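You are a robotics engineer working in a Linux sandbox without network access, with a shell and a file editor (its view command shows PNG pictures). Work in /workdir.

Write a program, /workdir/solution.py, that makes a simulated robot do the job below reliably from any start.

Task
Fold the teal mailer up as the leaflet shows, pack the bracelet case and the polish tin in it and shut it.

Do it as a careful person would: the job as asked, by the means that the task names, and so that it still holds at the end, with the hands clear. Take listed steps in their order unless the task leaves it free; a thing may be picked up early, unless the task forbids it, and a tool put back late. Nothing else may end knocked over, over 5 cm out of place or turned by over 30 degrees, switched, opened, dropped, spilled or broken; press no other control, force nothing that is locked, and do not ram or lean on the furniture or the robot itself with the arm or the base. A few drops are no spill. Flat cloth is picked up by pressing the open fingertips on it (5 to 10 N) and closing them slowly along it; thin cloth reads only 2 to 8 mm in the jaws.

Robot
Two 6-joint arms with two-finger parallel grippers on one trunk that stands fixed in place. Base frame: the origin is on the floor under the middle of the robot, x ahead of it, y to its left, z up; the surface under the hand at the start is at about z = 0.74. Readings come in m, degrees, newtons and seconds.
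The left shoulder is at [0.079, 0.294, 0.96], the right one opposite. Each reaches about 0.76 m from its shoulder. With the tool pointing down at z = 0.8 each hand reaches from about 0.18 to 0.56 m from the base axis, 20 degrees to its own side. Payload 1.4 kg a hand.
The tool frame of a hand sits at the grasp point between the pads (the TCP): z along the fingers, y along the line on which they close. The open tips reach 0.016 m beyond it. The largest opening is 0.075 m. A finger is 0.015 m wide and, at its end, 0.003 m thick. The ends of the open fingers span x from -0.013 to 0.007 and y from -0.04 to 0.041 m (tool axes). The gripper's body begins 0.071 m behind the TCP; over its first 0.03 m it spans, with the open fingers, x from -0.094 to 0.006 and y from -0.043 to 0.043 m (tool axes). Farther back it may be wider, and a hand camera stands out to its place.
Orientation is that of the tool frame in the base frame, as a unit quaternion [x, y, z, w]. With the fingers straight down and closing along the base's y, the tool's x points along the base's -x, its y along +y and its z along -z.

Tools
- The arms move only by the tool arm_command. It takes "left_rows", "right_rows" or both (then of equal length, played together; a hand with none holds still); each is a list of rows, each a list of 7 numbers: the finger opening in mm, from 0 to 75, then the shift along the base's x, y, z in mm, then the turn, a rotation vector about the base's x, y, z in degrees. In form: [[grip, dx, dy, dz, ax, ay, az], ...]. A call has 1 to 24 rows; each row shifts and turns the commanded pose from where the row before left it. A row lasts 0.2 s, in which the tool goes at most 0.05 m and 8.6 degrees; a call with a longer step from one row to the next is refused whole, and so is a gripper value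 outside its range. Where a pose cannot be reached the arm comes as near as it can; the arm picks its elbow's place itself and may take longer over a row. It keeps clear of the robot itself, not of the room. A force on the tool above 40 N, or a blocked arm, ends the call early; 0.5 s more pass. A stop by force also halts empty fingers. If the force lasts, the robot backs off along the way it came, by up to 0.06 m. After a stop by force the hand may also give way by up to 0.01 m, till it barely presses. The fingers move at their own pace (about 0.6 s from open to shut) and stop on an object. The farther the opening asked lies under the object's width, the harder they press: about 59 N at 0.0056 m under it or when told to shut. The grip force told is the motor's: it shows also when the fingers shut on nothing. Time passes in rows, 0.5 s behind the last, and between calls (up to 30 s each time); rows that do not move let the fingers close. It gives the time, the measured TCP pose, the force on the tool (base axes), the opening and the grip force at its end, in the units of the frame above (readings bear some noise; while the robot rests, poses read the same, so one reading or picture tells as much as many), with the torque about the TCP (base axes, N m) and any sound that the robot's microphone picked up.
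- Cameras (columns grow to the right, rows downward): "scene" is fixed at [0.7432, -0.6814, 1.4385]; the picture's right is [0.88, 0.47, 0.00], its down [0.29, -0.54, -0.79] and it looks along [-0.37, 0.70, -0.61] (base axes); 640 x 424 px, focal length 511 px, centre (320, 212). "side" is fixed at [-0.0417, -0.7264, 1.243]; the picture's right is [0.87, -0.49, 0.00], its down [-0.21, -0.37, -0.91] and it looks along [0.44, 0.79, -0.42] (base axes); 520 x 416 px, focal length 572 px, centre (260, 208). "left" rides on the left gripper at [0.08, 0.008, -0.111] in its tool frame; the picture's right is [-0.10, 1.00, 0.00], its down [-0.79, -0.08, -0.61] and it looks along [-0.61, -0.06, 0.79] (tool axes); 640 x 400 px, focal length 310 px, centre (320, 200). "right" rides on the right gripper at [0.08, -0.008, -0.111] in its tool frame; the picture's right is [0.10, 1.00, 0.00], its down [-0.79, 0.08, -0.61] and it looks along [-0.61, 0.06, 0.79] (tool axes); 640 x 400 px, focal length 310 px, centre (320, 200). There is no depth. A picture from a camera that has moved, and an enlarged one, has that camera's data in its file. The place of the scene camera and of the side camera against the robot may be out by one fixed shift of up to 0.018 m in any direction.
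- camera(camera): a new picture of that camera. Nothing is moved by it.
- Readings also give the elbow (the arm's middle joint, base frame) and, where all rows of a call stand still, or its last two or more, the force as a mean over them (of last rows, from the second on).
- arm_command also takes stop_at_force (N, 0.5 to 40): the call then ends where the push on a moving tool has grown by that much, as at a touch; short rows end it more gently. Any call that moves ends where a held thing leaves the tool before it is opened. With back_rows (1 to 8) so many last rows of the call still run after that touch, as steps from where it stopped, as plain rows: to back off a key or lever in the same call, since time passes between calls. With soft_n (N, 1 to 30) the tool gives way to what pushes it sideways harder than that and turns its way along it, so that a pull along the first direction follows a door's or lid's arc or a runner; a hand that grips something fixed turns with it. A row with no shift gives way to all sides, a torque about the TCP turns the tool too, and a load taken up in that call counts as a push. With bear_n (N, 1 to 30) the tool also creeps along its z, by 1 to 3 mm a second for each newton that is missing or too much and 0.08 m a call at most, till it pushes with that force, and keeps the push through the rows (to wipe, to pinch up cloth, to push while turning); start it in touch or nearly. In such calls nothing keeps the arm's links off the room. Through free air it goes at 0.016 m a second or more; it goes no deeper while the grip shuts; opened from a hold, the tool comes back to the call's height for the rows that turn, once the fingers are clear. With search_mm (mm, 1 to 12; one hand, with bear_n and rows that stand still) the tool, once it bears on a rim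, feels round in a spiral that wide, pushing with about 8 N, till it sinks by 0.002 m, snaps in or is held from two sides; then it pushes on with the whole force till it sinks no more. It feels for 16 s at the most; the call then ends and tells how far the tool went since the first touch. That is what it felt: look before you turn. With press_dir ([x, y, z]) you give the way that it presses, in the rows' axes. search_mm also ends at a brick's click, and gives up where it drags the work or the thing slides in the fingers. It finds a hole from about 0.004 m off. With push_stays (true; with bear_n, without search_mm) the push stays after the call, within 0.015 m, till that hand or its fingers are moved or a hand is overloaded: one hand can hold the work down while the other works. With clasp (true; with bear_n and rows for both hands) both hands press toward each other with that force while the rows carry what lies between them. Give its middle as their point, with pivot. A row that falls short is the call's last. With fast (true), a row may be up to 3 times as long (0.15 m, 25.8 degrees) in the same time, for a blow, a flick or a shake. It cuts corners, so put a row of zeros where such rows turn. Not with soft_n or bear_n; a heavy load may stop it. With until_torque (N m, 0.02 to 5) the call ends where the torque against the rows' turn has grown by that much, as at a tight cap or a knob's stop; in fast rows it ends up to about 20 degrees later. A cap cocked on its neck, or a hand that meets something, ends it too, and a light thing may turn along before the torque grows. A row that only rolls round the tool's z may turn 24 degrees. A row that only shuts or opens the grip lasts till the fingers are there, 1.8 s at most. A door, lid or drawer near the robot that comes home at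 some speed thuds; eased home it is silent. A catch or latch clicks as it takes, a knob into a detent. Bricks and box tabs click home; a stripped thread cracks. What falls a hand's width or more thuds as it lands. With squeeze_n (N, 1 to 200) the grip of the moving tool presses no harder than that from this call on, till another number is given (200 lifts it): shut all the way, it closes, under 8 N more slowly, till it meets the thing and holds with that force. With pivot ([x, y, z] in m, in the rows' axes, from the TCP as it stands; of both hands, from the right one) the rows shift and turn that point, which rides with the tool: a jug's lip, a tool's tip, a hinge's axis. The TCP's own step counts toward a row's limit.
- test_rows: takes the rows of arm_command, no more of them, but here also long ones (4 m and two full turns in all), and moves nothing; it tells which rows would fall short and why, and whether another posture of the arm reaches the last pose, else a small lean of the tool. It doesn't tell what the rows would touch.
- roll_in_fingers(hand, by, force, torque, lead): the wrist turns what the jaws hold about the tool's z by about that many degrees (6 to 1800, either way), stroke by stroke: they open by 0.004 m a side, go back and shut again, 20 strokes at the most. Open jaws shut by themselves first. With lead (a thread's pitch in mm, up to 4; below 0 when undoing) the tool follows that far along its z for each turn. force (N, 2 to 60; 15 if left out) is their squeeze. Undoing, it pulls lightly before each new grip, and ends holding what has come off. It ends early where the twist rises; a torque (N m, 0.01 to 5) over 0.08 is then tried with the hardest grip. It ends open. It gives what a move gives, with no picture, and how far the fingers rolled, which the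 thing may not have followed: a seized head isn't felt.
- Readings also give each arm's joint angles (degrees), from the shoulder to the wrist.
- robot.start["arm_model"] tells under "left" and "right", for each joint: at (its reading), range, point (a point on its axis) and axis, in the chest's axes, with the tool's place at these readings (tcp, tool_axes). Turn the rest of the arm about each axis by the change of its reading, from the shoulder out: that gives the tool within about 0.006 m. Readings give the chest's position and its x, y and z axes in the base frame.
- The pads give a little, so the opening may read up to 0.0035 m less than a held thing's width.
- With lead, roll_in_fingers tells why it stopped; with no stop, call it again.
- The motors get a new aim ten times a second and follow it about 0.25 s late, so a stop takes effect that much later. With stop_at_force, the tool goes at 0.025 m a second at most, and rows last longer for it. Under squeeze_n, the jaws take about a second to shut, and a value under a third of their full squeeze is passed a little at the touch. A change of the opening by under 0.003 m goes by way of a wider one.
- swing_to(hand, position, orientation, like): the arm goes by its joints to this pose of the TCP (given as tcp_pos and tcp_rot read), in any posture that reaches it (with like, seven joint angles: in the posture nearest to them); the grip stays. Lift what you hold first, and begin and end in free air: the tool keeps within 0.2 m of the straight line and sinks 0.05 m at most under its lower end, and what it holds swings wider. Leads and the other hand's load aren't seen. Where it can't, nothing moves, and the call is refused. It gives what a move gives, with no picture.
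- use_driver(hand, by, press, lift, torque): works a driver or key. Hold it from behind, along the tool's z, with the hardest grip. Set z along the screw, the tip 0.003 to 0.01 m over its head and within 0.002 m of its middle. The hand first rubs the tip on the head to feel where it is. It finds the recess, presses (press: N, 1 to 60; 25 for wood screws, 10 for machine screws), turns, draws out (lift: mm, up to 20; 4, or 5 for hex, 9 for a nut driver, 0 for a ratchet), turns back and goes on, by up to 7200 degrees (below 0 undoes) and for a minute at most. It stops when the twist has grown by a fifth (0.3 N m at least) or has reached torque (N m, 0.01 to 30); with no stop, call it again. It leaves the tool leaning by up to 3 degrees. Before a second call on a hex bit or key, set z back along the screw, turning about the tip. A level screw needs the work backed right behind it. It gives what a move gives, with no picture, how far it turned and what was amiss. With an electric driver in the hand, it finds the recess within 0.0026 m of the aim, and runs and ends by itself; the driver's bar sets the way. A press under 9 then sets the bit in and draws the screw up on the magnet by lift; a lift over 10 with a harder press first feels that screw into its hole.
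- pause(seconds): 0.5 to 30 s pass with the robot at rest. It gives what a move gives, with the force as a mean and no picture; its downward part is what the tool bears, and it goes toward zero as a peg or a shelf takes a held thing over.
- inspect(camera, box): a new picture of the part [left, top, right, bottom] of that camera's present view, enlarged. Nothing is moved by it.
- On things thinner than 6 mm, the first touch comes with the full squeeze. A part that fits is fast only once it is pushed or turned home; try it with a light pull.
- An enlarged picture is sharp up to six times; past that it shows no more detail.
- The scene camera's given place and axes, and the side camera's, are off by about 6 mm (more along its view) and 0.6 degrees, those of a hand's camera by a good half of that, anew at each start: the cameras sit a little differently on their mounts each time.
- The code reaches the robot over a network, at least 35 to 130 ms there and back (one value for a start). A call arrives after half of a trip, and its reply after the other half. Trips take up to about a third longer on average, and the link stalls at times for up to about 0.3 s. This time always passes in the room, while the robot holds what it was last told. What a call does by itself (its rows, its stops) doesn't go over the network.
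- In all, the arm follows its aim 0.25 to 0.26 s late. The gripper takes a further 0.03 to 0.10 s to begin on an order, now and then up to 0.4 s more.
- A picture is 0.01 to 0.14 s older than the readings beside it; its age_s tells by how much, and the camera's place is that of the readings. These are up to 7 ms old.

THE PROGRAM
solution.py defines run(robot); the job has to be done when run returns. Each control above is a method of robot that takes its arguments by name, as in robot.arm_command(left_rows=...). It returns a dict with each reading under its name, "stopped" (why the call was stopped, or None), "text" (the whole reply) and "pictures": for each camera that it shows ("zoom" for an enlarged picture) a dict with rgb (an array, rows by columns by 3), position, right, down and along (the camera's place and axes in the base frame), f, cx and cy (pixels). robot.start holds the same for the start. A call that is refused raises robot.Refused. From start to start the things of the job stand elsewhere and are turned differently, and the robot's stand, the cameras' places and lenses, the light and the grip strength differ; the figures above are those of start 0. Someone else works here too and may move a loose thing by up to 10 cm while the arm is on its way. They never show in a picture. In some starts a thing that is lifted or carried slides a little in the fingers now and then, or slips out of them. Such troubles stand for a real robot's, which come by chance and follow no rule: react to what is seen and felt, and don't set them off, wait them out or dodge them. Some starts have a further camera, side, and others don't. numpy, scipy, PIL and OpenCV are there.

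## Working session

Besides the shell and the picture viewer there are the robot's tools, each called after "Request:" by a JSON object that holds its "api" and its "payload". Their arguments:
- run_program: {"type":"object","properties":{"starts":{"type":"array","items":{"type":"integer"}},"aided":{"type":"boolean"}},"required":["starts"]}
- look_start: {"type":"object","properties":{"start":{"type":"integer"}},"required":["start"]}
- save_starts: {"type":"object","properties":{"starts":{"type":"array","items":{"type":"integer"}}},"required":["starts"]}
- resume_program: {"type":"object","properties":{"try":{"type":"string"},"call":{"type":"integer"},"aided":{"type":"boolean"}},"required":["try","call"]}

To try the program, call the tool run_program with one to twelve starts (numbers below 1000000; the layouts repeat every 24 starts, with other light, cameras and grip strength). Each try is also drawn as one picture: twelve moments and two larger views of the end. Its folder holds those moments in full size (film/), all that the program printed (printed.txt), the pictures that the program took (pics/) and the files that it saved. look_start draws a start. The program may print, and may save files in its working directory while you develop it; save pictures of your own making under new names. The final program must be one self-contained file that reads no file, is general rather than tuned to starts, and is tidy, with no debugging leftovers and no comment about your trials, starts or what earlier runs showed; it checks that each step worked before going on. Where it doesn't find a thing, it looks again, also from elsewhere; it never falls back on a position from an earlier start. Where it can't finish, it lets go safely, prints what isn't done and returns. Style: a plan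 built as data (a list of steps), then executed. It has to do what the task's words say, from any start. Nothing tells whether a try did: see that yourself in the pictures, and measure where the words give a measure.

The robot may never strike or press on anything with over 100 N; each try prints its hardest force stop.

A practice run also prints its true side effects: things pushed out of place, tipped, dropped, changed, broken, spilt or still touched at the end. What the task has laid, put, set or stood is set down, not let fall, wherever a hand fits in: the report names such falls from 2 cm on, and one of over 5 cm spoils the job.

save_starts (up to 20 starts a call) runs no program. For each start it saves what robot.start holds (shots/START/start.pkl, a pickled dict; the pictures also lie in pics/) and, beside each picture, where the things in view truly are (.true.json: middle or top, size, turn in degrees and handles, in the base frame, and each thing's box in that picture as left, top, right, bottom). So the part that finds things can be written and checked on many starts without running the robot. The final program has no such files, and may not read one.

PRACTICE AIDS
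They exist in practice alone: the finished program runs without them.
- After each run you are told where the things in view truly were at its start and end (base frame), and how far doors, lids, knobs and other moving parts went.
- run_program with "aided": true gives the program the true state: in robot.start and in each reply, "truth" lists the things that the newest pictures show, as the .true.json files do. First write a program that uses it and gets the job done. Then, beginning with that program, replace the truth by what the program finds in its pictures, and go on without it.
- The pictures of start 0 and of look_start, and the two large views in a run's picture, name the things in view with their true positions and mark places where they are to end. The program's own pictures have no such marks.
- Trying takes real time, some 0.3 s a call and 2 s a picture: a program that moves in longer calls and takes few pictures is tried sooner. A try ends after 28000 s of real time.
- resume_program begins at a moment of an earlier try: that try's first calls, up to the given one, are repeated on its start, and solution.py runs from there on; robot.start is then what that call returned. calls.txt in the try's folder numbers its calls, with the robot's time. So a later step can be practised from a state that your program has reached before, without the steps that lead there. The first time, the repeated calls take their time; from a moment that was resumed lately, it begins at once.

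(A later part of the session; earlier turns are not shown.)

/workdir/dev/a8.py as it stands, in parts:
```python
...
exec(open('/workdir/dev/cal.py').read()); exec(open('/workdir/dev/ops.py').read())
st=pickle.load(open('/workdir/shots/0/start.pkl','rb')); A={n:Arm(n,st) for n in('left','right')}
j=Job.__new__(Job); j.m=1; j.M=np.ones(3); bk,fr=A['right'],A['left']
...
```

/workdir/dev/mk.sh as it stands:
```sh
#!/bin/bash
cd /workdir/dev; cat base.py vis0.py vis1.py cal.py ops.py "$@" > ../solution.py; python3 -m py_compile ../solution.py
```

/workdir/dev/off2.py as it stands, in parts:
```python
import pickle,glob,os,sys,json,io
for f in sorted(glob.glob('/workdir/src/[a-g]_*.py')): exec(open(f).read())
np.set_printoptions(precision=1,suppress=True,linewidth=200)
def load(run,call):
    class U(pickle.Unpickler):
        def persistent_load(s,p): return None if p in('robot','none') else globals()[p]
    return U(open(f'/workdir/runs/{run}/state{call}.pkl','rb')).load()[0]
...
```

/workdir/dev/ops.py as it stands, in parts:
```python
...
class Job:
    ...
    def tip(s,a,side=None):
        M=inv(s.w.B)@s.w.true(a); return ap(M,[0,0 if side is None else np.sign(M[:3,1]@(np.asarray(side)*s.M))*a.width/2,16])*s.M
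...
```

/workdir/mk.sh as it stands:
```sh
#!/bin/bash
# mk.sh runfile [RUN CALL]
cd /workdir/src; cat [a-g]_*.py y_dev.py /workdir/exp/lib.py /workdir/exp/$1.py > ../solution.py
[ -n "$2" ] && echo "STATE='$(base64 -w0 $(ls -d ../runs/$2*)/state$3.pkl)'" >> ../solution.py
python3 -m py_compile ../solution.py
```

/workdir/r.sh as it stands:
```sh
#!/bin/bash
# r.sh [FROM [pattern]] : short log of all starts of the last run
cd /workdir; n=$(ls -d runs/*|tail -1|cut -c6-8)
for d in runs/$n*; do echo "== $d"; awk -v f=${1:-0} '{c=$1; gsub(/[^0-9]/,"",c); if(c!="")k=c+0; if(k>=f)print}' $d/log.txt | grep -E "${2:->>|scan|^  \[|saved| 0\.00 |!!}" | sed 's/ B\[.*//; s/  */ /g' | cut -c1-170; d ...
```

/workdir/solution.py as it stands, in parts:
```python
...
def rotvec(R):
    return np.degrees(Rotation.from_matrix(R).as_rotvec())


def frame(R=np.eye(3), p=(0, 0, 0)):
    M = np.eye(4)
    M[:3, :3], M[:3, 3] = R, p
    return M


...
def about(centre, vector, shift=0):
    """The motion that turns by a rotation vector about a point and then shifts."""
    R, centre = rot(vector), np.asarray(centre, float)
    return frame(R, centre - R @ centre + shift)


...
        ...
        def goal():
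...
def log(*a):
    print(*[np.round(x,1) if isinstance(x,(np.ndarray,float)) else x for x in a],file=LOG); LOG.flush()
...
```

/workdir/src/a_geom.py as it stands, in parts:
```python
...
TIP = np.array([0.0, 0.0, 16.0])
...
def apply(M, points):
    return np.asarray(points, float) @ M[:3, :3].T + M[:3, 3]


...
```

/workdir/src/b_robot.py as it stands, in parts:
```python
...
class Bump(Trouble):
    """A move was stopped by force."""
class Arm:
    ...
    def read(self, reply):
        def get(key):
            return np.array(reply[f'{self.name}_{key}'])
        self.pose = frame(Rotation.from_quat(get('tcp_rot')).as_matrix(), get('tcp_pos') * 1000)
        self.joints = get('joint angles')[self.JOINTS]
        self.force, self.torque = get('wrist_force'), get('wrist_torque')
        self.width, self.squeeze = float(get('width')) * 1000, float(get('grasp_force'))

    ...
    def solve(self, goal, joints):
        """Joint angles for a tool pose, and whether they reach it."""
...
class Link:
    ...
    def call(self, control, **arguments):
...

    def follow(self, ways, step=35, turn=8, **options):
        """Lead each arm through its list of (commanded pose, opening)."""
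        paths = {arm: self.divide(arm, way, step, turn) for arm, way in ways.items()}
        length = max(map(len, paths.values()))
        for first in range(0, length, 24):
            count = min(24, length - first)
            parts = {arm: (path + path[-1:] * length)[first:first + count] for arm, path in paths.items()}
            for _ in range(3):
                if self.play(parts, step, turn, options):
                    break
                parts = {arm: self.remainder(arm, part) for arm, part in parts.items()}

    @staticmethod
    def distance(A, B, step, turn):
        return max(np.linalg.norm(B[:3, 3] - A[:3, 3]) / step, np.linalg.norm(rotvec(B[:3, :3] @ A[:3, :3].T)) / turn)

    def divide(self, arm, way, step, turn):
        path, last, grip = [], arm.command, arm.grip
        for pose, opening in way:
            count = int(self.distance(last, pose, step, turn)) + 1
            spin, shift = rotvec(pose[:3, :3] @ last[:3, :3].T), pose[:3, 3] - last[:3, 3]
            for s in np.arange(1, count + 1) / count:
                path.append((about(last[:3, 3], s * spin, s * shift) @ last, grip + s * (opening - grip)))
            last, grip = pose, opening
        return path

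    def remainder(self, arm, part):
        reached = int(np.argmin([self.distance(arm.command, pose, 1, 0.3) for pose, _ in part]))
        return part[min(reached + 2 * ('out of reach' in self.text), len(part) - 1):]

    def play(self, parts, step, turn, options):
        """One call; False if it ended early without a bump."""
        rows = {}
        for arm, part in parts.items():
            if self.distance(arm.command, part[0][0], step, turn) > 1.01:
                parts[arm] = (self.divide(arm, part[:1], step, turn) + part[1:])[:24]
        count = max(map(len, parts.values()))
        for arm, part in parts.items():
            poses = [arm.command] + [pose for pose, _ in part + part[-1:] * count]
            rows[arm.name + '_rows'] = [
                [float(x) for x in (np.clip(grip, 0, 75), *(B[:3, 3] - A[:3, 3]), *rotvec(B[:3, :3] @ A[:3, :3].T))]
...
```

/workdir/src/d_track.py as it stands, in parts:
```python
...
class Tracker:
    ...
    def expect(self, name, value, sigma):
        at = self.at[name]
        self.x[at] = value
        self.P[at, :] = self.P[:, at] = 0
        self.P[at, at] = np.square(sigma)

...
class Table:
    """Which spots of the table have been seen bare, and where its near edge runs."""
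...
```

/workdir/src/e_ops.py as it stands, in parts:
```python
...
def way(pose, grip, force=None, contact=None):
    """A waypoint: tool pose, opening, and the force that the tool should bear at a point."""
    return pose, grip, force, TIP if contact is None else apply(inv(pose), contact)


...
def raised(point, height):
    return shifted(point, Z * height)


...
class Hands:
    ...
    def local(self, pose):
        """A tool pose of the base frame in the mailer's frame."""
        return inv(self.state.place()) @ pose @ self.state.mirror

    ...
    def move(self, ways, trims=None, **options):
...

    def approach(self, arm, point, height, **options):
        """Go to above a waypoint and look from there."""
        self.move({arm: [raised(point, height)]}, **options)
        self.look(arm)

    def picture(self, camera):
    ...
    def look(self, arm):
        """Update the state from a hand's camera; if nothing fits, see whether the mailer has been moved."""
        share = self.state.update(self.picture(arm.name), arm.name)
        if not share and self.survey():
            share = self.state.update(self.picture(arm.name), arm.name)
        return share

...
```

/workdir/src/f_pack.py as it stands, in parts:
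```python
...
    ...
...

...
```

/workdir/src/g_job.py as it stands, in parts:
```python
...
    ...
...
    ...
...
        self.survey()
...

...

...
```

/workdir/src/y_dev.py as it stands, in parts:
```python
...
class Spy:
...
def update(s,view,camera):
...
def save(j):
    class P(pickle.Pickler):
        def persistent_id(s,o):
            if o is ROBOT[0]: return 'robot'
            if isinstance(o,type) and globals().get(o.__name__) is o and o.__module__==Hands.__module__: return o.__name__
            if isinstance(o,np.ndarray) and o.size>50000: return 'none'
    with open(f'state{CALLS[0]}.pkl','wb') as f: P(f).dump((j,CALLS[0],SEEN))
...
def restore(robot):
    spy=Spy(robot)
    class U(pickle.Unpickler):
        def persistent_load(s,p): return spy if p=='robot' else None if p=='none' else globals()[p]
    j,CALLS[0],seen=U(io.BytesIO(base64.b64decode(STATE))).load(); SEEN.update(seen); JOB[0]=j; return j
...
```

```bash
        self.move({arm: [at(start, 30, 0), at(start, 5, 0)]}, step=25)
        for first, last in ((start, 90), (90, 112), (112, 133), (133, 152), (152, 170)):
            if first == 133:
                self.move({holder: [shifted(stop, by) for by in ((0, -20, 0), (0, -120, 60))]}, step=20)
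            if last > start:
                self.move({arm: [at(a) for a in steps(max(first, start), last, 7)[1:]]}, step=25)
                self.peek('a%d' % last, arm, at=(0, 30, 80), half=200)  #dev
                if np.linalg.norm(self.miss(arm, at(last))) > 30:
                    raise Trouble('the lid does not go down')
        self.wait(5)
        self.move({arm: [at(a, push=0) for a in (160, 150, 140, 130, 120)] + [at(120, 60, 0)]})
        self.state.expect('back wall', 83, 5)
        self.state.expect('lid', 50, 8)
        self.disturb(6)

    def tuck(self, arm, holder, bend):
        """Straddle the lid's front fold, bend the flap in over the wall and press the lid home against the other hand."""
        def at(gape, flap, force=(0, 0, 0), finger=None, lift=0):
            ridge = np.array([0, 64.5 - 123 * cosd(gape), 57.8 + 123 * sind(gape) + lift])
            upper = ridge + 45 * lean(V, 90 - gape)
            lower = ridge + 35 * lean(-V, 90 + gape - flap) if finger is None else np.array([0, *finger])
            along = np.cross(upper - lower, N)
            return way(hand((upper + lower) / 2, -N, along), min(75, np.linalg.norm(upper - lower)), np.array(force, float))

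        def stop(back=0, push=0):
            return way(hand((0, 68 + back, 48), -N, lean(-V, 28)), 0, V * push)
        self.approach(holder, stop(22), 130, squeeze_n=200)
        self.move({holder: [stop(22)]})
        self.move({holder: [stop(4)]}, step=12)
        self.settle(holder, stop(4))
        self.disturb()
        gape, flap = max(30, 180 - self.state['back wall'] - self.state['lid']), self.state['flap']
        self.move({arm: [shifted(at(gape, flap), (0, -90, 45))]})
        self.approach(arm, at(gape, flap), 35, squeeze_n=200)
        self.move({arm: [at(gape, flap), at(30, flap, (0, 0, 2))]}, step=15)
        self.peek('straddle', arm, at=(0, 0, 80), half=150)  #dev
        push = (0, -3.5, 2)
        trims = self.lead({arm: [at(29, f, push) for f in np.linspace(flap, bend, 6)[[1, 2, 3, 4, 5, 5]]], holder: [stop(0, 3.5)]}, 2, 14)
        self.peek('bent', arm, at=(0, 0, 80), half=150)  #dev
        log('   trim', trims[arm], self.miss(arm, at(29, bend)), trims[holder], self.miss(holder, stop()))  #dev
        self.move({arm: [at(g, bend, push) for g in (26, 23, 20, 17)]}, trims, step=8)
        self.peek('in', arm, at=(0, 0, 80), half=150)  #dev
        self.move({arm: [at(16, 0, (0, 0, 3), (-58, 69)), at(14, 0, (0, 0, 3), (-68, 74))]}, step=8)
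        self.move({arm: [at(7, 0, (0, 0, 5), (-70, 70))] + [at(0, 0, (0, 0, 8), (-70, 67))] * 3}, step=8)
        self.peek('home', arm, at=(0, 0, 60), half=150)  #dev
        self.move({holder: [stop(25), raised(stop(25), 90)]})
        self.wait(8)
        self.move({arm: [raised(at(0, 0, finger=(-70, 67)), h) for h in (5, 100)]}, step=15)
        self.disturb(6)


Q
cat > src/f_pack.py <<'Q'
# ---------------------------------------------------------------- picking up and setting down

class Carrier(Folder):
    GRASP_DEPTH = 12

    def see(self, camera):
        view = self.link.picture(camera)
        self.state.prepare(view, camera)
        return view

    def go(self, arm, poses, grip, **options):
        """Move through tool poses of the base frame."""
        self.move({arm: [way(self.local(pose), grip) for pose in poses]}, **options)

    def find(self, thing):
        """Look for a thing with every camera, then with each hand's from several places."""
        places = [None] + [(arm, hand((x, y * arm.side, TABLE + 210), bulk, lean(bulk, 10)))
                           for x, y, turn in ((300, 300, 0), (330, 330, 45), (300, 230, -45)) for arm in self.link.arms.values()
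                           for bulk in [rot(turn * arm.side * Z) @ N]]
        for place in places:
            if place:
                self.go(place[0], [place[1]], 75)
            cameras = [place[0].name] if place else [*self.fixed, *self.link.arms]
            score, pose = max((thing.spot(self.see(camera)) for camera in cameras), key=lambda found: found[0])
            if place:
                self.park(place[0])
            if score > 0.4:
                thing.pose = pose
                self.peek_thing(thing, score)  #dev
                return
        thing.ruled_out = []
        raise Trouble(f'the {thing.name} was not found')

    def sight(self, arm, thing):
        """Look at a thing from the hand; returns how far it is from where it was thought to be, or None."""
        score, pose = thing.spot(self.see(arm.name), thing.pose[:2, 3], 230)
        if score < 0.35:
            return None
        moved, thing.pose = np.linalg.norm(pose[:3, 3] - thing.pose[:3, 3]), pose
        self.peek_thing(thing, score)  #dev
        return moved if score > 0.6 else max(moved, 20)

    def choose_grasp(self, arm, thing, others):
        """(tool pose, pitch) of the most upright grasp that the arm can reach, or None."""
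        middle = thing.pose[:3, 3] - Z * self.GRASP_DEPTH
        radial = unit((middle - arm.shoulder) * [1, 1, 0])
        bulks = [rot(turn * Z) @ radial for turn in (0, 30, -30, 60, -60, 90, -90)] if thing.round else [
            s * thing.pose[:3, 0] for s in (1, -1)]
        options = []
        for pitch in (0, 15, 30):
            for bulk in bulks:
                pose = hand(middle, bulk, lean(bulk, pitch))
                if arm.margin(pose, frame(p=Z * 70) @ pose) > 3:
                    fingers = [middle + s * (thing.width / 2 + 14) * pose[:3, 1] for s in (1, -1)]
                    room = min([12] + [gap(other.footprint(), finger) for other in others for finger in fingers])
                    options.append((pitch - 5 * room + 0.1 * len(options), pose, pitch))
        return min(options, key=lambda option: option[0])[1:] if options else None

    def tow(self, arm, thing):
        """Draw a thing that is out of reach nearer with a fingertip on its top."""
        radial = unit((thing.pose[:3, 3] - arm.shoulder) * [1, 1, 0])
        spot = thing.pose[:3, 3] - np.sign(thing.pose[:3, 0] @ radial) * thing.pose[:3, 0] * (thing.length - thing.width) * 0.3

        def at(height, back=0):
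            return hand(spot + Z * height - radial * back, radial, lean(radial, 35))
        self.go(arm, [at(50), at(10)], 0, squeeze_n=200)
        self.go(arm, [at(-13), at(-13, 120), at(10, 120)], 0, step=14)
        self.go(arm, [at(70, 160)], 75)
        thing.pose = frame(p=-radial * 110) @ thing.pose
        self.sight(arm, thing)

    def pick(self, arm, thing, others):
        """Take a thing up by its middle; returns the hand's pitch."""
        height = 75
        for _ in range(8):
            grasp = self.choose_grasp(arm, thing, others)
            if grasp is None:
                self.tow(arm, thing)
                continue
            self.go(arm, [frame(p=Z * height) @ grasp[0]], 75, squeeze_n=200)
            moved = self.sight(arm, thing)
            if moved is None:
                thing.ruled_out.append(thing.pose[:3, 3])
                raise Trouble(f'the {thing.name} is not where it was seen')
            if height < 75 and moved < 8:
                break
            height = 35 if moved < 25 else 75
        else:
            raise Trouble(f'the hand could not get over the {thing.name}')
        pose, pitch = self.choose_grasp(arm, thing, others) or grasp
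        if np.linalg.norm(rotvec(pose[:3, :3] @ grasp[0][:3, :3].T)) > 12:
            pose, pitch = frame(p=thing.pose[:3, 3] - Z * self.GRASP_DEPTH - apply(grasp[0], TIP)) @ grasp[0], grasp[1]
        self.go(arm, [frame(p=Z * 20) @ pose, pose], min(75, thing.width + 22), step=15)
        self.settle(arm, way(self.local(pose), 0))
        self.shift(arm, grip=0, rows=1, squeeze_n=40)
        self.shift(arm, rows=2)
        thing.in_hand = inv(pose) @ frame(hand((0, 0, 0), -pose[:3, 0] * [1, 1, 0], Z)[:3, :3], thing.pose[:3, 3])
        arm.load = apply(thing.in_hand, np.r_[thing.outline, thing.outline - Z * thing.HEIGHT])
        self.check_hold(arm, thing)
        self.go(arm, [frame(p=Z * 35) @ pose], 0, step=15)
        self.check_hold(arm, thing)
        return pitch

    def check_hold(self, arm, thing):
        if abs(arm.width - thing.width + 1) > 5:
            raise Trouble(f'the fingers do not hold the {thing.name}')

    def slid(self, arm, thing):
        """How far the thing has slid along the jaws, in the tool's frame."""
        load, arm.load = arm.load, None
        view, plane = self.see(arm.name), self.state.tool(arm) @ thing.in_hand
        arm.load = load
        score, pose = thing.match(view, plane, thing.length * 0.53 + 50, 1, [0])
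        log('   in hand', score, apply(inv(plane), pose[:3, 3]), arm.width)  #dev
        return thing.in_hand[:3, 0] * apply(inv(plane), pose[:3, 3])[0] * (score > 0.3)

    def set_down(self, arm, thing, goal, height, opening):
        """Carry the thing at a height to a tool pose, given as a function, and let go once it stands."""
        self.rise(arm, height)
        self.go(arm, [frame(p=Z * height) @ goal()], 0)
        self.check_hold(arm, thing)
        if height > 50:
            self.look(arm)
        pose = goal() @ frame(p=-self.slid(arm, thing))
        self.go(arm, [frame(p=Z * height) @ pose], 0)
        self.settle(arm, raised(way(self.local(pose), 0), height))
        self.go(arm, [frame(p=Z * 8) @ pose], 0, step=15)
        self.settle(arm, raised(way(self.local(pose), 0), 8))
        self.check_hold(arm, thing)
        self.shift(arm, -Z * 11)
        self.peek('set', arm)  #dev
        self.shift(arm, grip=thing.width + opening, rows=4, squeeze_n=200)
        arm.load, thing.pose = None, frame(p=(0, 0, 0)) @ pose @ thing.in_hand
        self.withdraw(arm, height + 10)


Q
cat > src/g_job.py <<'Q'
# ---------------------------------------------------------------- the job

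class Job(Carrier):
    SIDE_HINGE = {'near side': (86, -42, 0), 'far side': (-86, -42, 0)}
    LID_PANELS = {'near wing': ((82.3, 205, 0), -V, N, (-40, 160), 0),
                  'far wing': ((-82.3, 200, 0), -N, V, (10, 160), 18),
                  'flap': ((15, 243.5, 0), -N, V, (10, 160), 0)}

    def __init__(self, robot):
        super().__init__(robot)
        self.table, self.edge, self.done = Table(), None, set()
        self.things = {'bracelet case': Thing('bracelet case', 125, 42, red_tint),
                       'polish tin': Thing('polish tin', 52, 52, blue_tint)}
        self.attempt = 0

    # ---- checks

    def noted(self, what):
        return what in self.done

    def bent(self, name, least, most=125):
        return self.state.sigma(name) < Tracker.DOUBT and least <= self.state[name] <= most

    def work_place(self):
        """Square to the table, with the near side over its edge if the hands can work there."""
        x = np.clip(395, self.edge + 82, self.edge + 130) if self.edge > 240 else 385
        return np.array([0, x, 35 * self.front.side])

    def squared(self):
        return (abs(self.state['place'] - self.work_place()) < [3.5, 7, 16]).all()

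    def clearance(self, thing, pose):
        """The least distance of a thing at this pose from the blank's way to the work place and from the room for work."""
        moves = [self.state.place() @ M for M in [np.eye(4)] + self.glide(self.work_place())]
        swept, outline = np.concatenate([apply(M, CARD.points[::4]) for M in moves]), apply(pose, thing.outline)
        return min((outline[:, 1] * self.front.side).min() - 285, *(gap(swept, p) for p in np.r_[outline, pose[None, :3, 3]]))

    def is_aside(self, thing):
        return (thing.pose is not None and self.clearance(thing, thing.pose) > 8
                and (self.choose_grasp(self.front, thing, []) or (None, 90))[1] < 20)

    def all_aside(self):
        return all(map(self.is_aside, self.things.values()))

    def packed(self, name):
        thing = self.things[name]
        if thing.pose is None or name not in self.done:
            return False
        outline = apply(inv(self.state.place()), thing.footprint())
        return abs(outline[:, 0]).max() < 78 and abs(outline[:, 1]).max() < 60

    def latched(self):
        return self.link.clicks >= 2

    # ---- steps

    def get_bearings(self):
        """Find the blank, calibrate the cameras and joints on it, and map the table."""
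        if self.attempt:
            self.park(self.front, self.back)
        views = {camera: self.link.picture(camera) for camera in self.fixed}
        _, mirror, *place = max(self.state.find_mailer(view, camera, (1, -1), np.array([430, 0])) for camera, view in views.items())
        self.state.mirror[1, 1] = mirror
        self.state.expect('place', place, [2, 20, 20])
        self.back, self.front = (self.link.arms[name] for name in ('right', 'left')[::mirror])
        if not self.survey():
            raise Trouble('the blank was not found')
        seen = dict.fromkeys(self.link.arms, 0)

        def look(camera):
            view = self.link.picture(camera)
            if self.state.update(view, camera):
                self.state.prepare(view, camera)
                self.table.add(view, self.state['place'][1])
                seen[camera] = seen.get(camera, 0) + 1
        for arm in self.link.arms.values():
            self.state.find_lens(arm)
            look(arm.name)
        for near, apart, height, yaw, pitch in ((80, 170, 190, 0, 0), (50, 150, 130, 55, 20), (30, 170, 110, 80, -5)):
            _, x, y = self.state['place']
            ways = {}
            for arm in self.link.arms.values():
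                spot = (np.clip(x - near, 290, 400), np.clip(arm.side * (y - 40 * mirror) + apart, 60, 330) * arm.side, TABLE + height)
                bulk = rot(-arm.side * yaw * Z) @ N
                ways[arm] = [way(self.local(hand(spot, bulk, lean(bulk, pitch))), 75)]
            self.move(ways)
            for camera in self.link.arms:
                look(camera)
        self.park(self.front, self.back)
        for camera in self.fixed:
            look(camera)
        self.edge = self.table.edge()
        log('   edge', self.edge, np.array(self.table.edges).T, seen)  #dev
        if min(seen['left'], seen['right']) >= 2:
            self.done.add('bearings')

    def free_spot(self, thing, pitch, arms, ys, merit):
        """The best tool pose, by a merit of the thing's pose, at which these arms can set it down on a free spot."""
        others, options = [other for other in self.things.values() if other is not thing], []
        for x in np.arange(max(self.edge + 25 + thing.length / 2, 310), 545, 15):
            for y in ys:
                pose = frame(p=(x, y, TABLE + thing.HEIGHT))
                outline = apply(pose, thing.outline)
                room = min(gap(outline, p) for other in others for p in np.r_[other.footprint(), other.pose[None, :3, 3]])
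                options.append((merit(pose) + 3 * min(room, 45), x, y))
        for _, x, y in sorted(options, reverse=True):
            poses = [hand((x, y, TABLE + thing.HEIGHT - self.GRASP_DEPTH), N, lean(N, p)) for p in (pitch, 0, 20)]
            if arms[0].margin(poses[0]) > 2 and all(max(map(arm.margin, poses[1:])) > 4 for arm in arms[1:]):
                return poses[0]
        raise Trouble(f'there is no room for the {thing.name}')

    def shelve(self, thing):
        """Take a thing to the side of the front hand, by way of the middle if it lies on the other side."""
        def middle(pose):
            n, v, _ = apply(inv(self.state.place()), pose[:3, 3])
            return 5 * min(0, max(abs(n) - 100, abs(v) - 90)) - 0.3 * abs(pose[1, 3]) - 0.3 * abs(pose[0, 3] - 340)

        def aside(pose):
            around = apply(pose, np.concatenate([thing.outline * s for s in (0.4, 0.8, 1.25)]))
            return (4 * min(self.clearance(thing, pose), 25) - 60 * self.table.covered(around)
                    - 0.1 * np.linalg.norm(pose[:2, 3] - [390, 350 * self.front.side]))
        others = [other for other in self.things.values() if other is not thing]
        legs = [((self.front, self.front), np.arange(335, 460, 20) * self.front.side, aside)]
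        if thing.pose[1, 3] * self.front.side < 0 and not self.choose_grasp(self.front, thing, others):
            legs.insert(0, ((self.back, self.front), np.arange(-140, 141, 20), middle))
        for arms, ys, merit in legs:
            pitch = self.pick(arms[0], thing, others)
            pose = self.free_spot(thing, pitch, arms, ys, merit)
            self.set_down(arms[0], thing, lambda: pose, 40, 20)
            self.shift(arms[0], Z * 25, 75)
            self.sight(arms[0], thing)
            if arms[0] is self.back:
                self.park(self.back)

    def set_aside(self):
        for thing in self.things.values():
            self.find(thing)
        for thing in sorted(self.things.values(), key=lambda thing: -thing.pose[1, 3] * self.front.side):
            if not self.is_aside(thing):
                self.shelve(thing)
        self.rise(self.front, 110)
        self.disturb()
        self.survey()

    def square_blank(self):
        self.drag(self.work_place(), self.edge)
        self.park(self.front, self.back)
        self.survey()

    def lift_near_side(self):
        overhang = self.state['place'][1] - 143 < self.edge - 4
        self.pinch(self.front, 'near side', self.SIDE_HINGE['near side'], 57, V, *((26, -9) if overhang else (30, -2)))

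    def lift_far_side(self):
        self.pin(self.back, (-100, 55), V, -V, height=100)
        pose = self.grasp_wall(self.front, 'near side', -35, V, 28)
        self.hoist(self.front, 'near side', pose, {'far side': 42, 'near side': -13}, self.back)
        self.let_go(self.front)
        self.measure(self.front, 'far side', 18, 50)

    def fold_side(self, name):
        far = name == 'far side'
        self.pin(self.back, (30 if far else -10, 95), V)
        self.crease(self.front, name, self.SIDE_HINGE[name], 57, V, 162 + 4 * self.attempt, 20 if far else 10)
        self.rise(self.back)

    def fold_ear(self, name):
        arm = self.front if 'front' in name else self.back
        holder, away = self.other(arm), -outward(name)
        if apply(self.pose(arm), TIP) @ away > -40:
            self.park(arm)
        self.pin(holder, (10, 90 * away[1]), away, height=100)
        self.ear(arm, name, 152 + 4 * self.attempt)
        self.rise(holder, 110)

    def lift_front_wall(self):
        self.park(self.back)
        pose = self.grasp_wall(self.front, 'near side', -10, V, -10)
        self.hoist(self.front, 'near side', pose, {'front wall': 45})
        self.let_go(self.front)
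        self.measure(self.front, 'front wall', 20, 60)

    def roll_front_wall(self):
        self.pin(self.back, (0, 18), V, -V, 33, force=9, height=100)
        if self.roll_in(self.front, self.back):
            for name, angle in (('front wall', 90), ('wall top', 80), ('inner wall', 100), ('near side', 90), ('far side', 90),
                                ('near front ear', 90), ('far front ear', 90)):
                self.state.expect(name, angle, 1)
            self.done.add('rolled')
        self.disturb(8)
        self.survey()

    def click_tabs(self):
        self.latch(self.front, self.back, 6 + 1.5 * self.attempt)
        if self.latched():
            self.state.expect('wall top', 90, 0.1)
            self.state.expect('inner wall', 90, 0.1)

    def lift_back_wall(self):
        """Tip the tray back on its lid, then slide it to where the back hand can get round the lid."""
        goal = np.array([0, max(np.clip(self.edge + 190, 395, 415), self.edge + 85), 120 * self.front.side])
        pose = self.grasp_wall(self.front, 'near side', -10, V, 30)
        self.hoist(self.front, 'near side', pose, {'back wall': 50})
        points = [way(M @ pose, 0) for M in self.glide(goal)]
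        self.move({self.front: points})
        self.settle(self.front, points[-1])
        self.state.expect('place', goal, [2.5, 6, 6])
        self.let_go(self.front)
        self.rise(self.front, 130)
        self.measure(self.front, 'back wall', 16, 50)

    def fold_lid_panel(self, name, peak):
        self.sweep(self.back, name, *self.LID_PANELS[name], peak + 5 * self.attempt)

    def fold_back_wall(self):
        self.raise_lid(self.back, self.front)
        self.park(self.front, self.back)
        self.survey()

    def pack(self, name, v, bulk, roll):
        thing, arm = self.things[name], self.front
        others = [other for other in self.things.values() if other is not thing]
        if self.attempt:
            self.find(thing)
        if thing.pose[1, 3] * arm.side < 0:
            self.shelve(thing)
        self.rise(arm, 130)
        pitch = self.pick(arm, thing, others)

        def goal():
            spot = (0, v, 1 + thing.HEIGHT - self.GRASP_DEPTH + thing.width / 2 * sind(roll))
            return self.state.place() @ hand(spot, bulk, lean(bulk, pitch) + V * sind(roll)) @ self.state.mirror
        self.set_down(arm, thing, goal, 80, 7)
        self.rise(arm, 110, 75)
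        self.disturb(3)
        self.look(arm)
        if self.sight(arm, thing) is not None:
            self.done.add(name)

    def fold_lid(self):
        self.lower_lid(self.back, self.front)
        self.park(self.front, self.back)
        self.survey()
        self.done.add('lid down')

    def shut_lid(self):
        self.tuck(self.front, self.back, 109 + 4 * self.attempt)
        self.park(self.front, self.back)
        self.peek('end', at=(0, 0, 60), half=150)  #dev
        self.state.expect('back wall', 87, 2)
        self.state.expect('flap', 75, 99)
        self.measure(self.front, 'lid', 88, 100)

    def recover(self):
        """Let go, get the hands clear and find the mailer again."""
        for arm in self.link.arms.values():
            arm.command = arm.pose.copy()
            if arm.load is not None and arm.width > 20:
                self.shift(arm, -Z * np.clip(apply(self.pose(arm), TIP)[2] - 4, 0, 200), rows=8, stop_at_force=12)
            arm.load = None
            self.shift(arm, grip=min(75, arm.width + 12), rows=3, squeeze_n=200)
            self.withdraw(arm, 60)
            self.rise(arm, 170)
        self.park(self.front, self.back)
        self.disturb(8)
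        self.survey()


# Each step: what it is for, how it is done, how one tells that it is done, and how often it may be tried.
PLAN = [
    ('find the blank', (Job.get_bearings,), (Job.noted, 'bearings'), 3),
    ('set the case and the tin aside', (Job.set_aside,), (Job.all_aside,), 6),
    ('square the blank', (Job.square_blank,), (Job.squared,), 4),
    ('lift the near side', (Job.lift_near_side,), (Job.bent, 'near side', 11), 12),
    ('fold the near side up', (Job.fold_side, 'near side'), (Job.bent, 'near side', 76), 3),
    ('lift the far side', (Job.lift_far_side,), (Job.bent, 'far side', 11), 4),
    ('fold the far side up', (Job.fold_side, 'far side'), (Job.bent, 'far side', 76), 3),
    ('set the near side upright', (Job.fold_side, 'near side'), (Job.bent, 'near side', 78), 2),
    *[(f'fold the {ear} in', (Job.fold_ear, ear), (Job.bent, ear, 68), 3)
      for ear in ('near front ear', 'far front ear', 'near back ear', 'far back ear')],
    ('lift the front wall', (Job.lift_front_wall,), (Job.bent, 'front wall', 12), 3),
    ('roll the front wall over the ears', (Job.roll_front_wall,), (Job.noted, 'rolled'), 1),
    ('click the tabs home', (Job.click_tabs,), (Job.latched,), 4),
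    ('lift the back wall', (Job.lift_back_wall,), (Job.bent, 'back wall', 10), 3),
    ('fold the near wing', (Job.fold_lid_panel, 'near wing', 166), (Job.bent, 'near wing', 84), 3),
    ('fold the far wing', (Job.fold_lid_panel, 'far wing', 166), (Job.bent, 'far wing', 84), 3),
    ('fold the flap', (Job.fold_lid_panel, 'flap', 98), (Job.bent, 'flap', 42), 3),
    ('fold the back wall up', (Job.fold_back_wall,), (Job.bent, 'back wall', 35), 2),
    ('pack the bracelet case', (Job.pack, 'bracelet case', 27, -N, 10), (Job.packed, 'bracelet case'), 5),
    ('pack the polish tin', (Job.pack, 'polish tin', -27, V, 0), (Job.packed, 'polish tin'), 5),
    ('lead the lid over', (Job.fold_lid,), (Job.noted, 'lid down'), 2),
    ('tuck the flap in and shut the lid', (Job.shut_lid,), (Job.bent, 'lid', 84), 4),
]


def carry_out(job, action, check, tries):
    """Try a step till its check holds; returns None, or why it does not."""
    reason = 'it did not take'
    for job.attempt in range(tries):
        if check[0](job, *check[1:]):
            return None
        try:
            action[0](job, *action[1:])
        except Trouble as trouble:
            reason = str(trouble)
            log('!! trouble', reason)  #dev
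            job.recover()
    return None if check[0](job, *check[1:]) else reason


Q
python3 - <<'Q'
p='/workdir/src/a_geom.py'; s=open(p).read()
s=s.replace('''def hand(at''','''def gap(points, point):
    """Level distance from the convex hull of some points to another; below zero inside."""
    return -cv2.pointPolygonTest(cv2.convexHull(np.float32(points[:, :2])), (float(point[0]), float(point[1])), True)


def hand(at''')
open(p,'w').write(s)
p='/workdir/src/d_track.py'; s=open(p).read()
s=s.replace("""        self.pose, self.ruled_out = None, []
""","""        self.pose, self.in_hand, self.ruled_out = None, None, []

    def footprint(self):
        return apply(self.pose, self.outline)
""")
open(p,'w').write(s)
p='/workdir/src/y_dev.py'; s=open(p).read()
a=s.index("EDGE=["); b=s.index("_scan=Tracker.scan")
s=s[:a]+'''def peek_thing(j,t,score):
    x=TRUTH.get('new',{}).get(t.name); p=t.pose[:3,3]
    log('   thing',t.name[:3],'%.2f'%score,p[:2].round(),*(('err',(p-np.array(x['centre'])*1000-[0,0,8.5]).round(),'tilt',x['tilt']) if x else ()))
Hands.peek_thing=peek_thing
def steps_run(j,first=0,last=99):
    import traceback
    for i,(what,action,check,tries) in enumerate(PLAN):
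        if first<=i<=last:
            log('##',i,what,'t=%.0f'%TRUTH.get('time',0)); c=CALLS[0]
            try: r=carry_out(j,action,check,tries)
            except Exception: r=traceback.format_exc()
            if CALLS[0]>c and not r: save(j)
            if r: log('!! FAILED',i,what,r); print('FAILED',i,what,r[-300:]); return False
    return True
'''+s[b:]
open(p,'w').write(s)
Q
cat > exp/lib.py <<'Q'
def adopt(old):
    j=Job.__new__(Job); j.__dict__.update(old.__dict__); JOB[0]=j; j.table=Table(); j.done=set(); j.attempt=0; j.edge=300
    j.things={'bracelet case':Thing('bracelet case',125,42,red_tint),'polish tin':Thing('polish tin',52,52,blue_tint)}
    j.link.clicks=2
    for n,a in j.link.arms.items():
        a.side=1 if n=='left' else -1; a.load=None; a.shoulder=a.points[0]; a.easy_joints=np.array([0,20,90,70,90,0.])
    for v in j.fixed.values(): v.given=v.pose
    return j
Q
cat > exp/b.py <<'Q'
def run(robot):
    if robot.start['time']<1:
        j=begin(robot,Job); steps_run(j,0,4); return
    j=adopt(restore(robot)); a,h=j.front,j.back; cheat(j); j.state.expect('far wing',67,2); j.state.expect('flap',0,1); j.state.expect('back wall',16,4)
    j.rise(a,120); j.rise(h,120); j.disturb(8); j.survey()
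    if steps_run(j,17,19):
        for t in j.things.values(): j.find(t)
        steps_run(j,20,20) and steps_run(j,22,23)
Q
./mk.sh b 056 377; grep -E "saved|>>" runs/056_start8/log.txt | cut -c1-100 | sed -n 1,30p
```

```text
327 >> hoisted nbe=87 bw=46 fbe=87 lid=3 tilt 49 F [ 0. -3.  2.] tip [85. 38. 76.] w 1.6
334 >> tipped 
saved 334 t 471.9
344 >> under  F [ 1.  1. -2.] tip [121. 208.   7.] w 0.0
349 >> pressed nw=14 tilt 15 F [ 0. -0. -1.] tip [123. 208.   6.] w 0.0
353 >> peak nw=172 tilt 15 F [ 6.  3. 13.] tip [ 48. 210.   5.] w 0.0
saved 356 t 508.8
365 >> under  F [8. 2. 2.] tip [-120.  209.    8.] w 0.0
370 >> pressed fw=26 tilt 15 F [-0.  1. -0.] tip [-122.  211.    7.] w 0.0
374 >> peak fw=115 tilt 15 F [-6.  3.  5.] tip [-85. 208.   6.] w 0.0
saved 377 t 543.5
387 >> under  F [ 0. -0.  0.] tip [ 14. 282.   5.] w 0.0
392 >> pressed flap=24 tilt 15 F [-1.  1.  1.] tip [ 14. 282.   4.] w 0.0
396 >> peak flap=172 tilt 15 F [ 4.  9. 14.] tip [ 15. 214.   8.] w 0.0
saved 399 t 576.7
410 >> up lid=10 bw=90 nbe=90 fbe=90 tilt 1 F [4. 3. 1.] tip [  2.  49. 159.] w 0.0
412 >> over lid=26 tilt 1 F [9. 9. 4.] tip [  2.  21. 150.] w 0.0
415 >> alone lid=12 bw=56 nbe=88 fbe=88  F [1. 3. 1.] tip [  2.  15. 145.] w 0.0
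417 >> lid50 bw=50 
419 >> lid66 bw=40 
421 >> lid78 
423 >> lid90 bw=34 
426 >> pressed bw=26 tilt 2
428 >> free bw=34 
431 >> end 
saved 431 t 627.2
```

```bash
cd /workdir; python3 - <<'Q'
p='src/b_robot.py'; s=open(p).read()
s=s[:s.index("    def follow(")]+'''    def follow(self, ways, step=35, turn=8, **options):
        """Lead each arm through its list of (commanded pose, opening); what cannot be reached is skipped."""
        paths, setbacks = {arm: self.divide(arm, way, step, turn) for arm, way in ways.items()}, 0
        while any(paths.values()) and setbacks < 4:
            count = min(24, max(map(len, paths.values())))
            parts = {arm: (path + (path[-1:] or [(arm.command, arm.grip)]) * count)[:count] for arm, path in paths.items()}
            paths = {arm: path[count:] for arm, path in paths.items()}
            if not self.play(parts, options):
                paths = {arm: self.divide(arm, self.remainder(arm, parts[arm]) + path, step, turn) for arm, path in paths.items()}
                setbacks += 1

    @staticmethod
    def distance(A, B, step, turn):
        return max(np.linalg.norm(B[:3, 3] - A[:3, 3]) / step, np.linalg.norm(rotvec(B[:3, :3] @ A[:3, :3].T)) / turn)

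    def divide(self, arm, way, step, turn):
        path, last, grip = [], arm.command, arm.grip
        for pose, opening in way:
            count = int(self.distance(last, pose, step, turn)) + 1
            spin, shift = rotvec(pose[:3, :3] @ last[:3, :3].T), pose[:3, 3] - last[:3, 3]
            for s in np.arange(1, count + 1) / count:
                path.append((about(last[:3, 3], s * spin, s * shift) @ last, grip + s * (opening - grip)))
            last, grip = pose, opening
        return path

    def remainder(self, arm, part):
        reached = int(np.argmin([self.distance(arm.command, pose, 1, 0.3) for pose, _ in part]))
        return part[min(reached + 2 * ('out of reach' in self.text), len(part) - 1):]

    def play(self, parts, options):
        """One call; False if it ended early without a bump."""
        rows = {}
        for arm, part in parts.items():
            rows[arm.name + '_rows'] = [
                [float(x) for x in (np.clip(grip, 0, 75), *(B[:3, 3] - A[:3, 3]), *rotvec(B[:3, :3] @ A[:3, :3].T))]
                for A, (B, grip) in zip([arm.command] + [pose for pose, _ in part], part)]
        stopped = self.call('arm_command', **rows, **options)['stopped']
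        short, whole = 'out of reach' in self.text, True
        for arm, part in parts.items():
            arm.command, arm.grip = part[-1]
            if stopped or short and self.distance(arm.command, arm.pose, 14, 4) > 1:
                arm.command, whole = arm.pose.copy(), False
        if stopped and 'left the tool' not in stopped and 'stop_at_force' not in options:
            raise Bump(stopped)
        return whole or 'stop_at_force' in options


'''
open(p,'w').write(s)
p='src/e_ops.py'; s=open(p).read()
s=s.replace("""        self.move({arm: [raised(point, height)]}, **options)
        self.look(arm)
""","""        self.hover(arm, raised(point, height), **options)
        self.look(arm)
""").replace('''    def approach(''','''    def hover(self, arm, point, **options):
        """Go to a waypoint in free air; if the arm ends far from it, its command is taken anew from the readings."""
        self.move({arm: [point]}, **options)
        if self.link.distance(arm.command, arm.pose, 14, 3) > 1:
            log('   resync', arm.name, self.link.distance(arm.command, arm.pose, 1, 99), self.link.distance(arm.command, arm.pose, 999, 1))  #dev
            arm.command = arm.pose.copy()
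            self.move({arm: [point]})

    def approach(''')
open(p,'w').write(s)
p='src/f_pack.py'; s=open(p).read()
s=s.replace("self.go(arm, [frame(p=Z * height) @ grasp[0]], 75, squeeze_n=200)","self.hover(arm, way(self.local(frame(p=Z * height) @ grasp[0]), 75), squeeze_n=200)")
s=s.replace("frame(p=(0, 0, 0)) @ pose @ thing.in_hand","goal() @ thing.in_hand")
open(p,'w').write(s)
Q
sed -i "s/\${2:->>|scan|^  \\\\\[|saved| 0\\\\.00 |!!}/\${2:->>|scan|^  \\\\[|saved| 0\\\\.00 |!!|##|^   }/" r.sh; cat r.sh | tail -1; ./mk.sh b 056 377; python3 -m pyflakes solution.py 2>/dev/null | head
```

```text
for d in runs/$n*; do echo "== $d"; awk -v f=${1:-0} '{c=$1; gsub(/[^0-9]/,"",c); if(c!="")k=c+0; if(k>=f)print}' $d/log.txt | grep -E "${2:->>|scan|^  \[|saved| 0\.00 |!!|##|^   }" | sed 's/ B\[.*//; s/  */ /g' | cut -c1-170; done
```

Request:
{"api": "resume_program", "payload": {"try": "056_start8", "call": 377, "aided": true}}

```text
start 8: the program crashed; ended at 569 s after 18 calls; force stops 0; side effects: none; picture: runs/062_start8/film.png
truly, at the start (base frame, m): teal mailer middle [0.421, 0.046, 0.741], turned 167.0 degrees; bracelet case middle [0.548, 0.357, 0.748], turned -2.0 degrees; teal mailer inside top [0.421, 0.045, 0.742], turned 167.0 degrees; polish tin middle [0.363, -0.313, 0.748], turned 94.0 degrees; teal mailer right front ear middle [0.331, 0.161, 0.741], turned to -0.0 degrees (shut 90.0, open 0.0); teal mailer right lid wing middle [0.277, -0.111, 0.741], turned to 0.0 degrees (shut 90.0, open 0.0); teal mailer right back ear middle [0.289, -0.017, 0.741], turned to 0.0 degrees (shut 90.0, open 0.0); teal mailer right side middle [0.309, 0.072, 0.741], turned to -0.0 degrees (shut 90.0, open 0.0); teal mailer lid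 middle [0.379, -0.132, 0.741], turned to -0.0 degrees (shut 90.0, open 0.0); teal mailer back wall middle [0.399, -0.045, 0.741], turned to -0.0 degrees (shut 90.0, open 0.0); teal mailer front wall middle [0.442, 0.137, 0.741], turned to -0.0 degrees (shut 90.0, open 0.0); teal mailer wall top middle [0.449, 0.167, 0.741], turned to -0.0 degrees (shut 90.0, open 0.0); teal mailer inner wall middle [0.456, 0.196, 0.741], turned to -0.0 degrees (shut 90.0, open 0.0); teal mailer lid flap middle [0.359, -0.215, 0.741], turned to -0.0 degrees (shut 90.0, open 0.0); teal mailer left lid wing middle [0.479, -0.159, 0.741], turned to 0.0 degrees (shut 90.0, open 0.0); teal mailer left back ear middle [0.511, -0.069, 0.741], turned to 0.0 degrees (shut 90.0, open 0.0)
truly, at the end (base frame, m): teal mailer middle [0.414, 0.119, 0.741], turned -180.0 degrees; bracelet case middle [0.548, 0.357, 0.748], turned -2.0 degrees; teal mailer inside top [0.414, 0.118, 0.742], turned -180.0 degrees; polish tin middle [0.363, -0.313, 0.748], turned 94.0 degrees; teal mailer left lid wing middle [0.492, -0.056, 0.794], turned to 102.3 degrees (shut 90.0, open 0.0); teal mailer lid middle [0.414, -0.059, 0.773], turned to -0.3 degrees (shut 90.0, open 0.0); teal mailer right lid wing middle [0.336, -0.057, 0.794], turned to 102.5 degrees (shut 90.0, open 0.0); teal mailer back wall middle [0.414, 0.027, 0.749], turned to 15.6 degrees (shut 90.0, open 0.0); teal mailer lid flap middle [0.415, -0.14, 0.799], turned to 10.4 degrees (shut 90.0, open 0.0); teal mailer right back ear middle [0.357, 0.054, 0.769], turned to 84.3 degrees (shut 90.0, open 0.0); teal mailer left back ear middle [0.471, 0.055, 0.77], turned to 85.1 degrees (shut 90.0, open 0.0); teal mailer right side middle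 [0.328, 0.119, 0.77], turned to 89.6 degrees (shut 90.0, open 0.0); teal mailer left side middle [0.5, 0.12, 0.77], turned to 89.2 degrees (shut 90.0, open 0.0); teal mailer wall top middle [0.413, 0.182, 0.798], turned to 89.3 degrees (shut 90.0, open 0.0); teal mailer inner wall middle [0.413, 0.179, 0.77], turned to 89.9 degrees (shut 90.0, open 0.0); teal mailer front wall middle [0.413, 0.184, 0.77], turned to 89.5 degrees (shut 90.0, open 0.0)
truly, parts that move: teal mailer right front ear turns from 90 (shut) to 0 (open) degrees: -0 at the start, -0 to -0 on the way, -0 at the end; teal mailer right lid wing turns from 90 (shut) to 0 (open) degrees: 0 at the start, 0 to 172 on the way, 102.5 at the end; teal mailer right back ear turns from 90 (shut) to 0 (open) degrees: 0 at the start, 0 to 86.8 on the way, 84.3 at the end; teal mailer right side turns from 90 (shut) to 0 (open) degrees: -0 at the start, -0 to 89.7 on the way, 89.6 at the end; teal mailer lid turns from 90 (shut) to 0 (open) degrees: -0 at the start, -0.7 to 5.6 on the way, -0.3 at the end; teal mailer back wall turns from 90 (shut) to 0 (open) degrees: -0 at the start, -0 to 46 on the way, 15.6 at the end; teal mailer front wall turns from 90 (shut) to 0 (open) degrees: -0 at the start, -0 to 89.5 on the way, 89.5 at the end; teal mailer wall top turns from 90 (shut) to 0 (open) degrees: -0 at the start, -0 to 89.4 on the way, 89.3 at the end
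Traceback (most recent call last):
  File "solution.py", line 1797, in run
    if steps_run(j,17,19):
       ~~~~~~~~~^^^^^^^^^
  File "solution.py", line 1771, in steps_run
    if CALLS[0]>c and not r: save(j)
                             ~~~~^^^
  File "solution.py", line 1753, in save
    with open(f'state{CALLS[0]}.pkl','wb') as f: P(f).dump((j,CALLS[0],SEEN))
                                                 ~~~~~~~~~^^^^^^^^^^^^^^^^^^^
_pickle.PicklingError: Can't pickle <function red_tint at 0x7fddb60e8a40>: import of module '<run_path>' failed
```

```bash
cd /workdir; python3 - <<'Q'
p='src/y_dev.py'; s=open(p).read()
s=s.replace("            if isinstance(o,np.ndarray) and o.size>50000: return 'none'","            if o is red_tint or o is blue_tint: return o.__name__\n            if isinstance(o,np.ndarray) and o.size>50000 and o.dtype!=bool and o is not j.table.grid: return 'none'")
s=s.replace("P(f).dump((j,CALLS[0],SEEN))","j.table.grid=None; P(f).dump((j,CALLS[0],SEEN)); j.table.grid=Table().grid").replace(" and o is not j.table.grid","")
s=s.replace("SEEN.update(seen); JOB[0]=j; return j","SEEN.update(seen); JOB[0]=j\n    if hasattr(j,'table'): j.table.grid=Table().grid\n    return j")
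open(p,'w').write(s)
Q
cat > dev/mock.py <<'Q'
import pickle,glob,os,sys
for f in sorted(glob.glob('/workdir/src/[a-g]_*.py')): exec(open(f).read())
np.set_printoptions(precision=0,suppress=True,linewidth=200); log=lambda *a:0
START=pickle.load(open('/workdir/shots/0/start.pkl','rb'))
LO,HI=Arm.EASY_RANGE
class Mock:
    start=START
def mock(x,y,yaw=0,**ang):
    j=Job(Mock()); j.state.expect('place',[yaw,x,y],1); j.worst=(99,''); j.edge=x-90; j.trace=[]
    for k,v in ang.items(): j.state.expect(k.replace('_',' '),v,1)
    j.peek_thing=j.peek_scan=j.look=j.survey=j.peek=j.wait=j.settle=j.measure=j.sight=j.check_hold=lambda *a,**k:1
    j.slid=lambda *a:np.zeros(3)
    def follow(ways,**k):
        for arm,pts in ways.items():
            for pose,g in pts[::max(1,len(pts)//4)]+pts[-1:]:
                q,ok=arm.solve(pose,arm.joints); m=np.minimum(q-LO,HI-q); tip=apply(pose,TIP)
                w=(m.min(),'%s%d'%(arm.name[0],m.argmin()+1)) if ok else (-99,arm.name[0]+'X')
                if pose[0,3]<235 and abs(tip[1])<200: w=min(w,((pose[0,3]-235)/3,arm.name[0]+'b'))
                j.trace.append((arm.name[0],apply(j.local(pose),TIP),j.local(pose)[:3,2]*100,round(g),round(w[0]),w[1]))
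                j.worst=min(j.worst,w); arm.command=arm.pose=pose; arm.grip=g; arm.width=max(g,1.5)
                if ok: arm.joints=q
    j.link.follow=follow
    return j
def table(name,fn,xs=(370,390,410,430,450),ys=range(-120,161,40),**ang):
    print(name,'y=',list(ys))
    for x in xs:
        row=[]
        for y in ys:
            j=mock(x,y,**ang); fn(j); row.append('%4d%-3s'%(j.worst[0],j.worst[1] if j.worst[0]<4 else ''))
        print('  ',x,*row)
Q
cat > dev/m3.py <<'Q'
exec(open('/workdir/dev/mock.py').read())
k=dict(ys=(100,120,145),xs=(395,415,440),near_side=90,far_side=90)
table('lower',lambda j:j.fold_lid(),back_wall=48,lid=10,**k)
table('tuck',lambda j:j.shut_lid(),back_wall=84,lid=55,flap=58,**k)
def pk(j,name,*a):
    for t,p in zip(j.things.values(),((400,380),(480,420))): t.pose=frame(p=(*p,757))
    j.pack(name,*a)
table('case',lambda j:pk(j,'bracelet case',27,-N,10),**k)
table('tin',lambda j:pk(j,'polish tin',-27,V,0),**k)
j=mock(415,120,back_wall=84,lid=55,flap=58); j.shut_lid()
for t in j.trace[::2]:
    if t[0]=='l': print(*t)
Q
python3 dev/m3.py; ./mk.sh b 056 377
```

```text
lower y= [100, 120, 145]
   395   18      18      14   
   415   18      16      12   
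   440   15      12       8   
tuck y= [100, 120, 145]
   395    1l4     3l4     6   
   415   -2l4     0l4     3l4 
   440   -8l4    -4l4     0l4 
case y= [100, 120, 145]
   395   11      11      11   
   415   11      11      11   
   440   11      11      11   
tin y= [100, 120, 145]
   395   11      11      11   
   415   11      11      11   
   440   11      11      11   
l [  -0. -118.  164.] [ -0. -28. -96.] 70 8 l4
l [ -0. -28. 154.] [ -0. -28. -96.] 70 1 l4
l [ -0. -28. 119.] [ -0. -28. -96.] 70 8 l4
l [ -2. -37.  93.] [  -0.   -9. -100.] 70 22 l4
l [  2. -16.  91.] [  1.  13. -99.] 62 28 l4
l [  0. -27.  91.] [  1.  20. -98.] 58 30 l4
l [ -0. -25.  90.] [  1.  26. -97.] 53 32 l4
l [ -0. -23.  89.] [  0.  31. -95.] 47 34 l4
l [ -0. -25.  84.] [  0.  36. -93.] 47 36 l4
l [ -0. -29.  75.] [  0.  45. -89.] 47 40 l4
l [ -0. -30.  70.] [  0.  50. -87.] 47 42 l4
l [ -2. -40.  66.] [  -1.    4. -100.] 57 31 l4
l [ -3. -41.  53.] [  -1.   -5. -100.] 57 31 l4
l [ -4. -38.  37.] [ -1. -15. -99.] 57 29 l4
l [ -4. -38.  37.] [ -1. -15. -99.] 57 29 l4
l [  0. -42.  67.] [ -0. -16. -99.] 57 24 l4
l [ -0. -42. 162.] [ -0. -16. -99.] 57 5 l4
l [  75. -220.  169.] [  -0.   -0. -100.] 57 18 l4
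```

```bash
cd /workdir; sed -i 's/            along = np.cross(upper - lower, N)/            along = unit(np.cross(upper - lower, N)) - N * sind(9)/' src/e_ops.py; python3 dev/m3.py | sed -n 5,8p; ./mk.sh b 056 377
```

```text
tuck y= [100, 120, 145]
   395   12      15      17   
   415   10      13      16   
   440    7      10       6   
```

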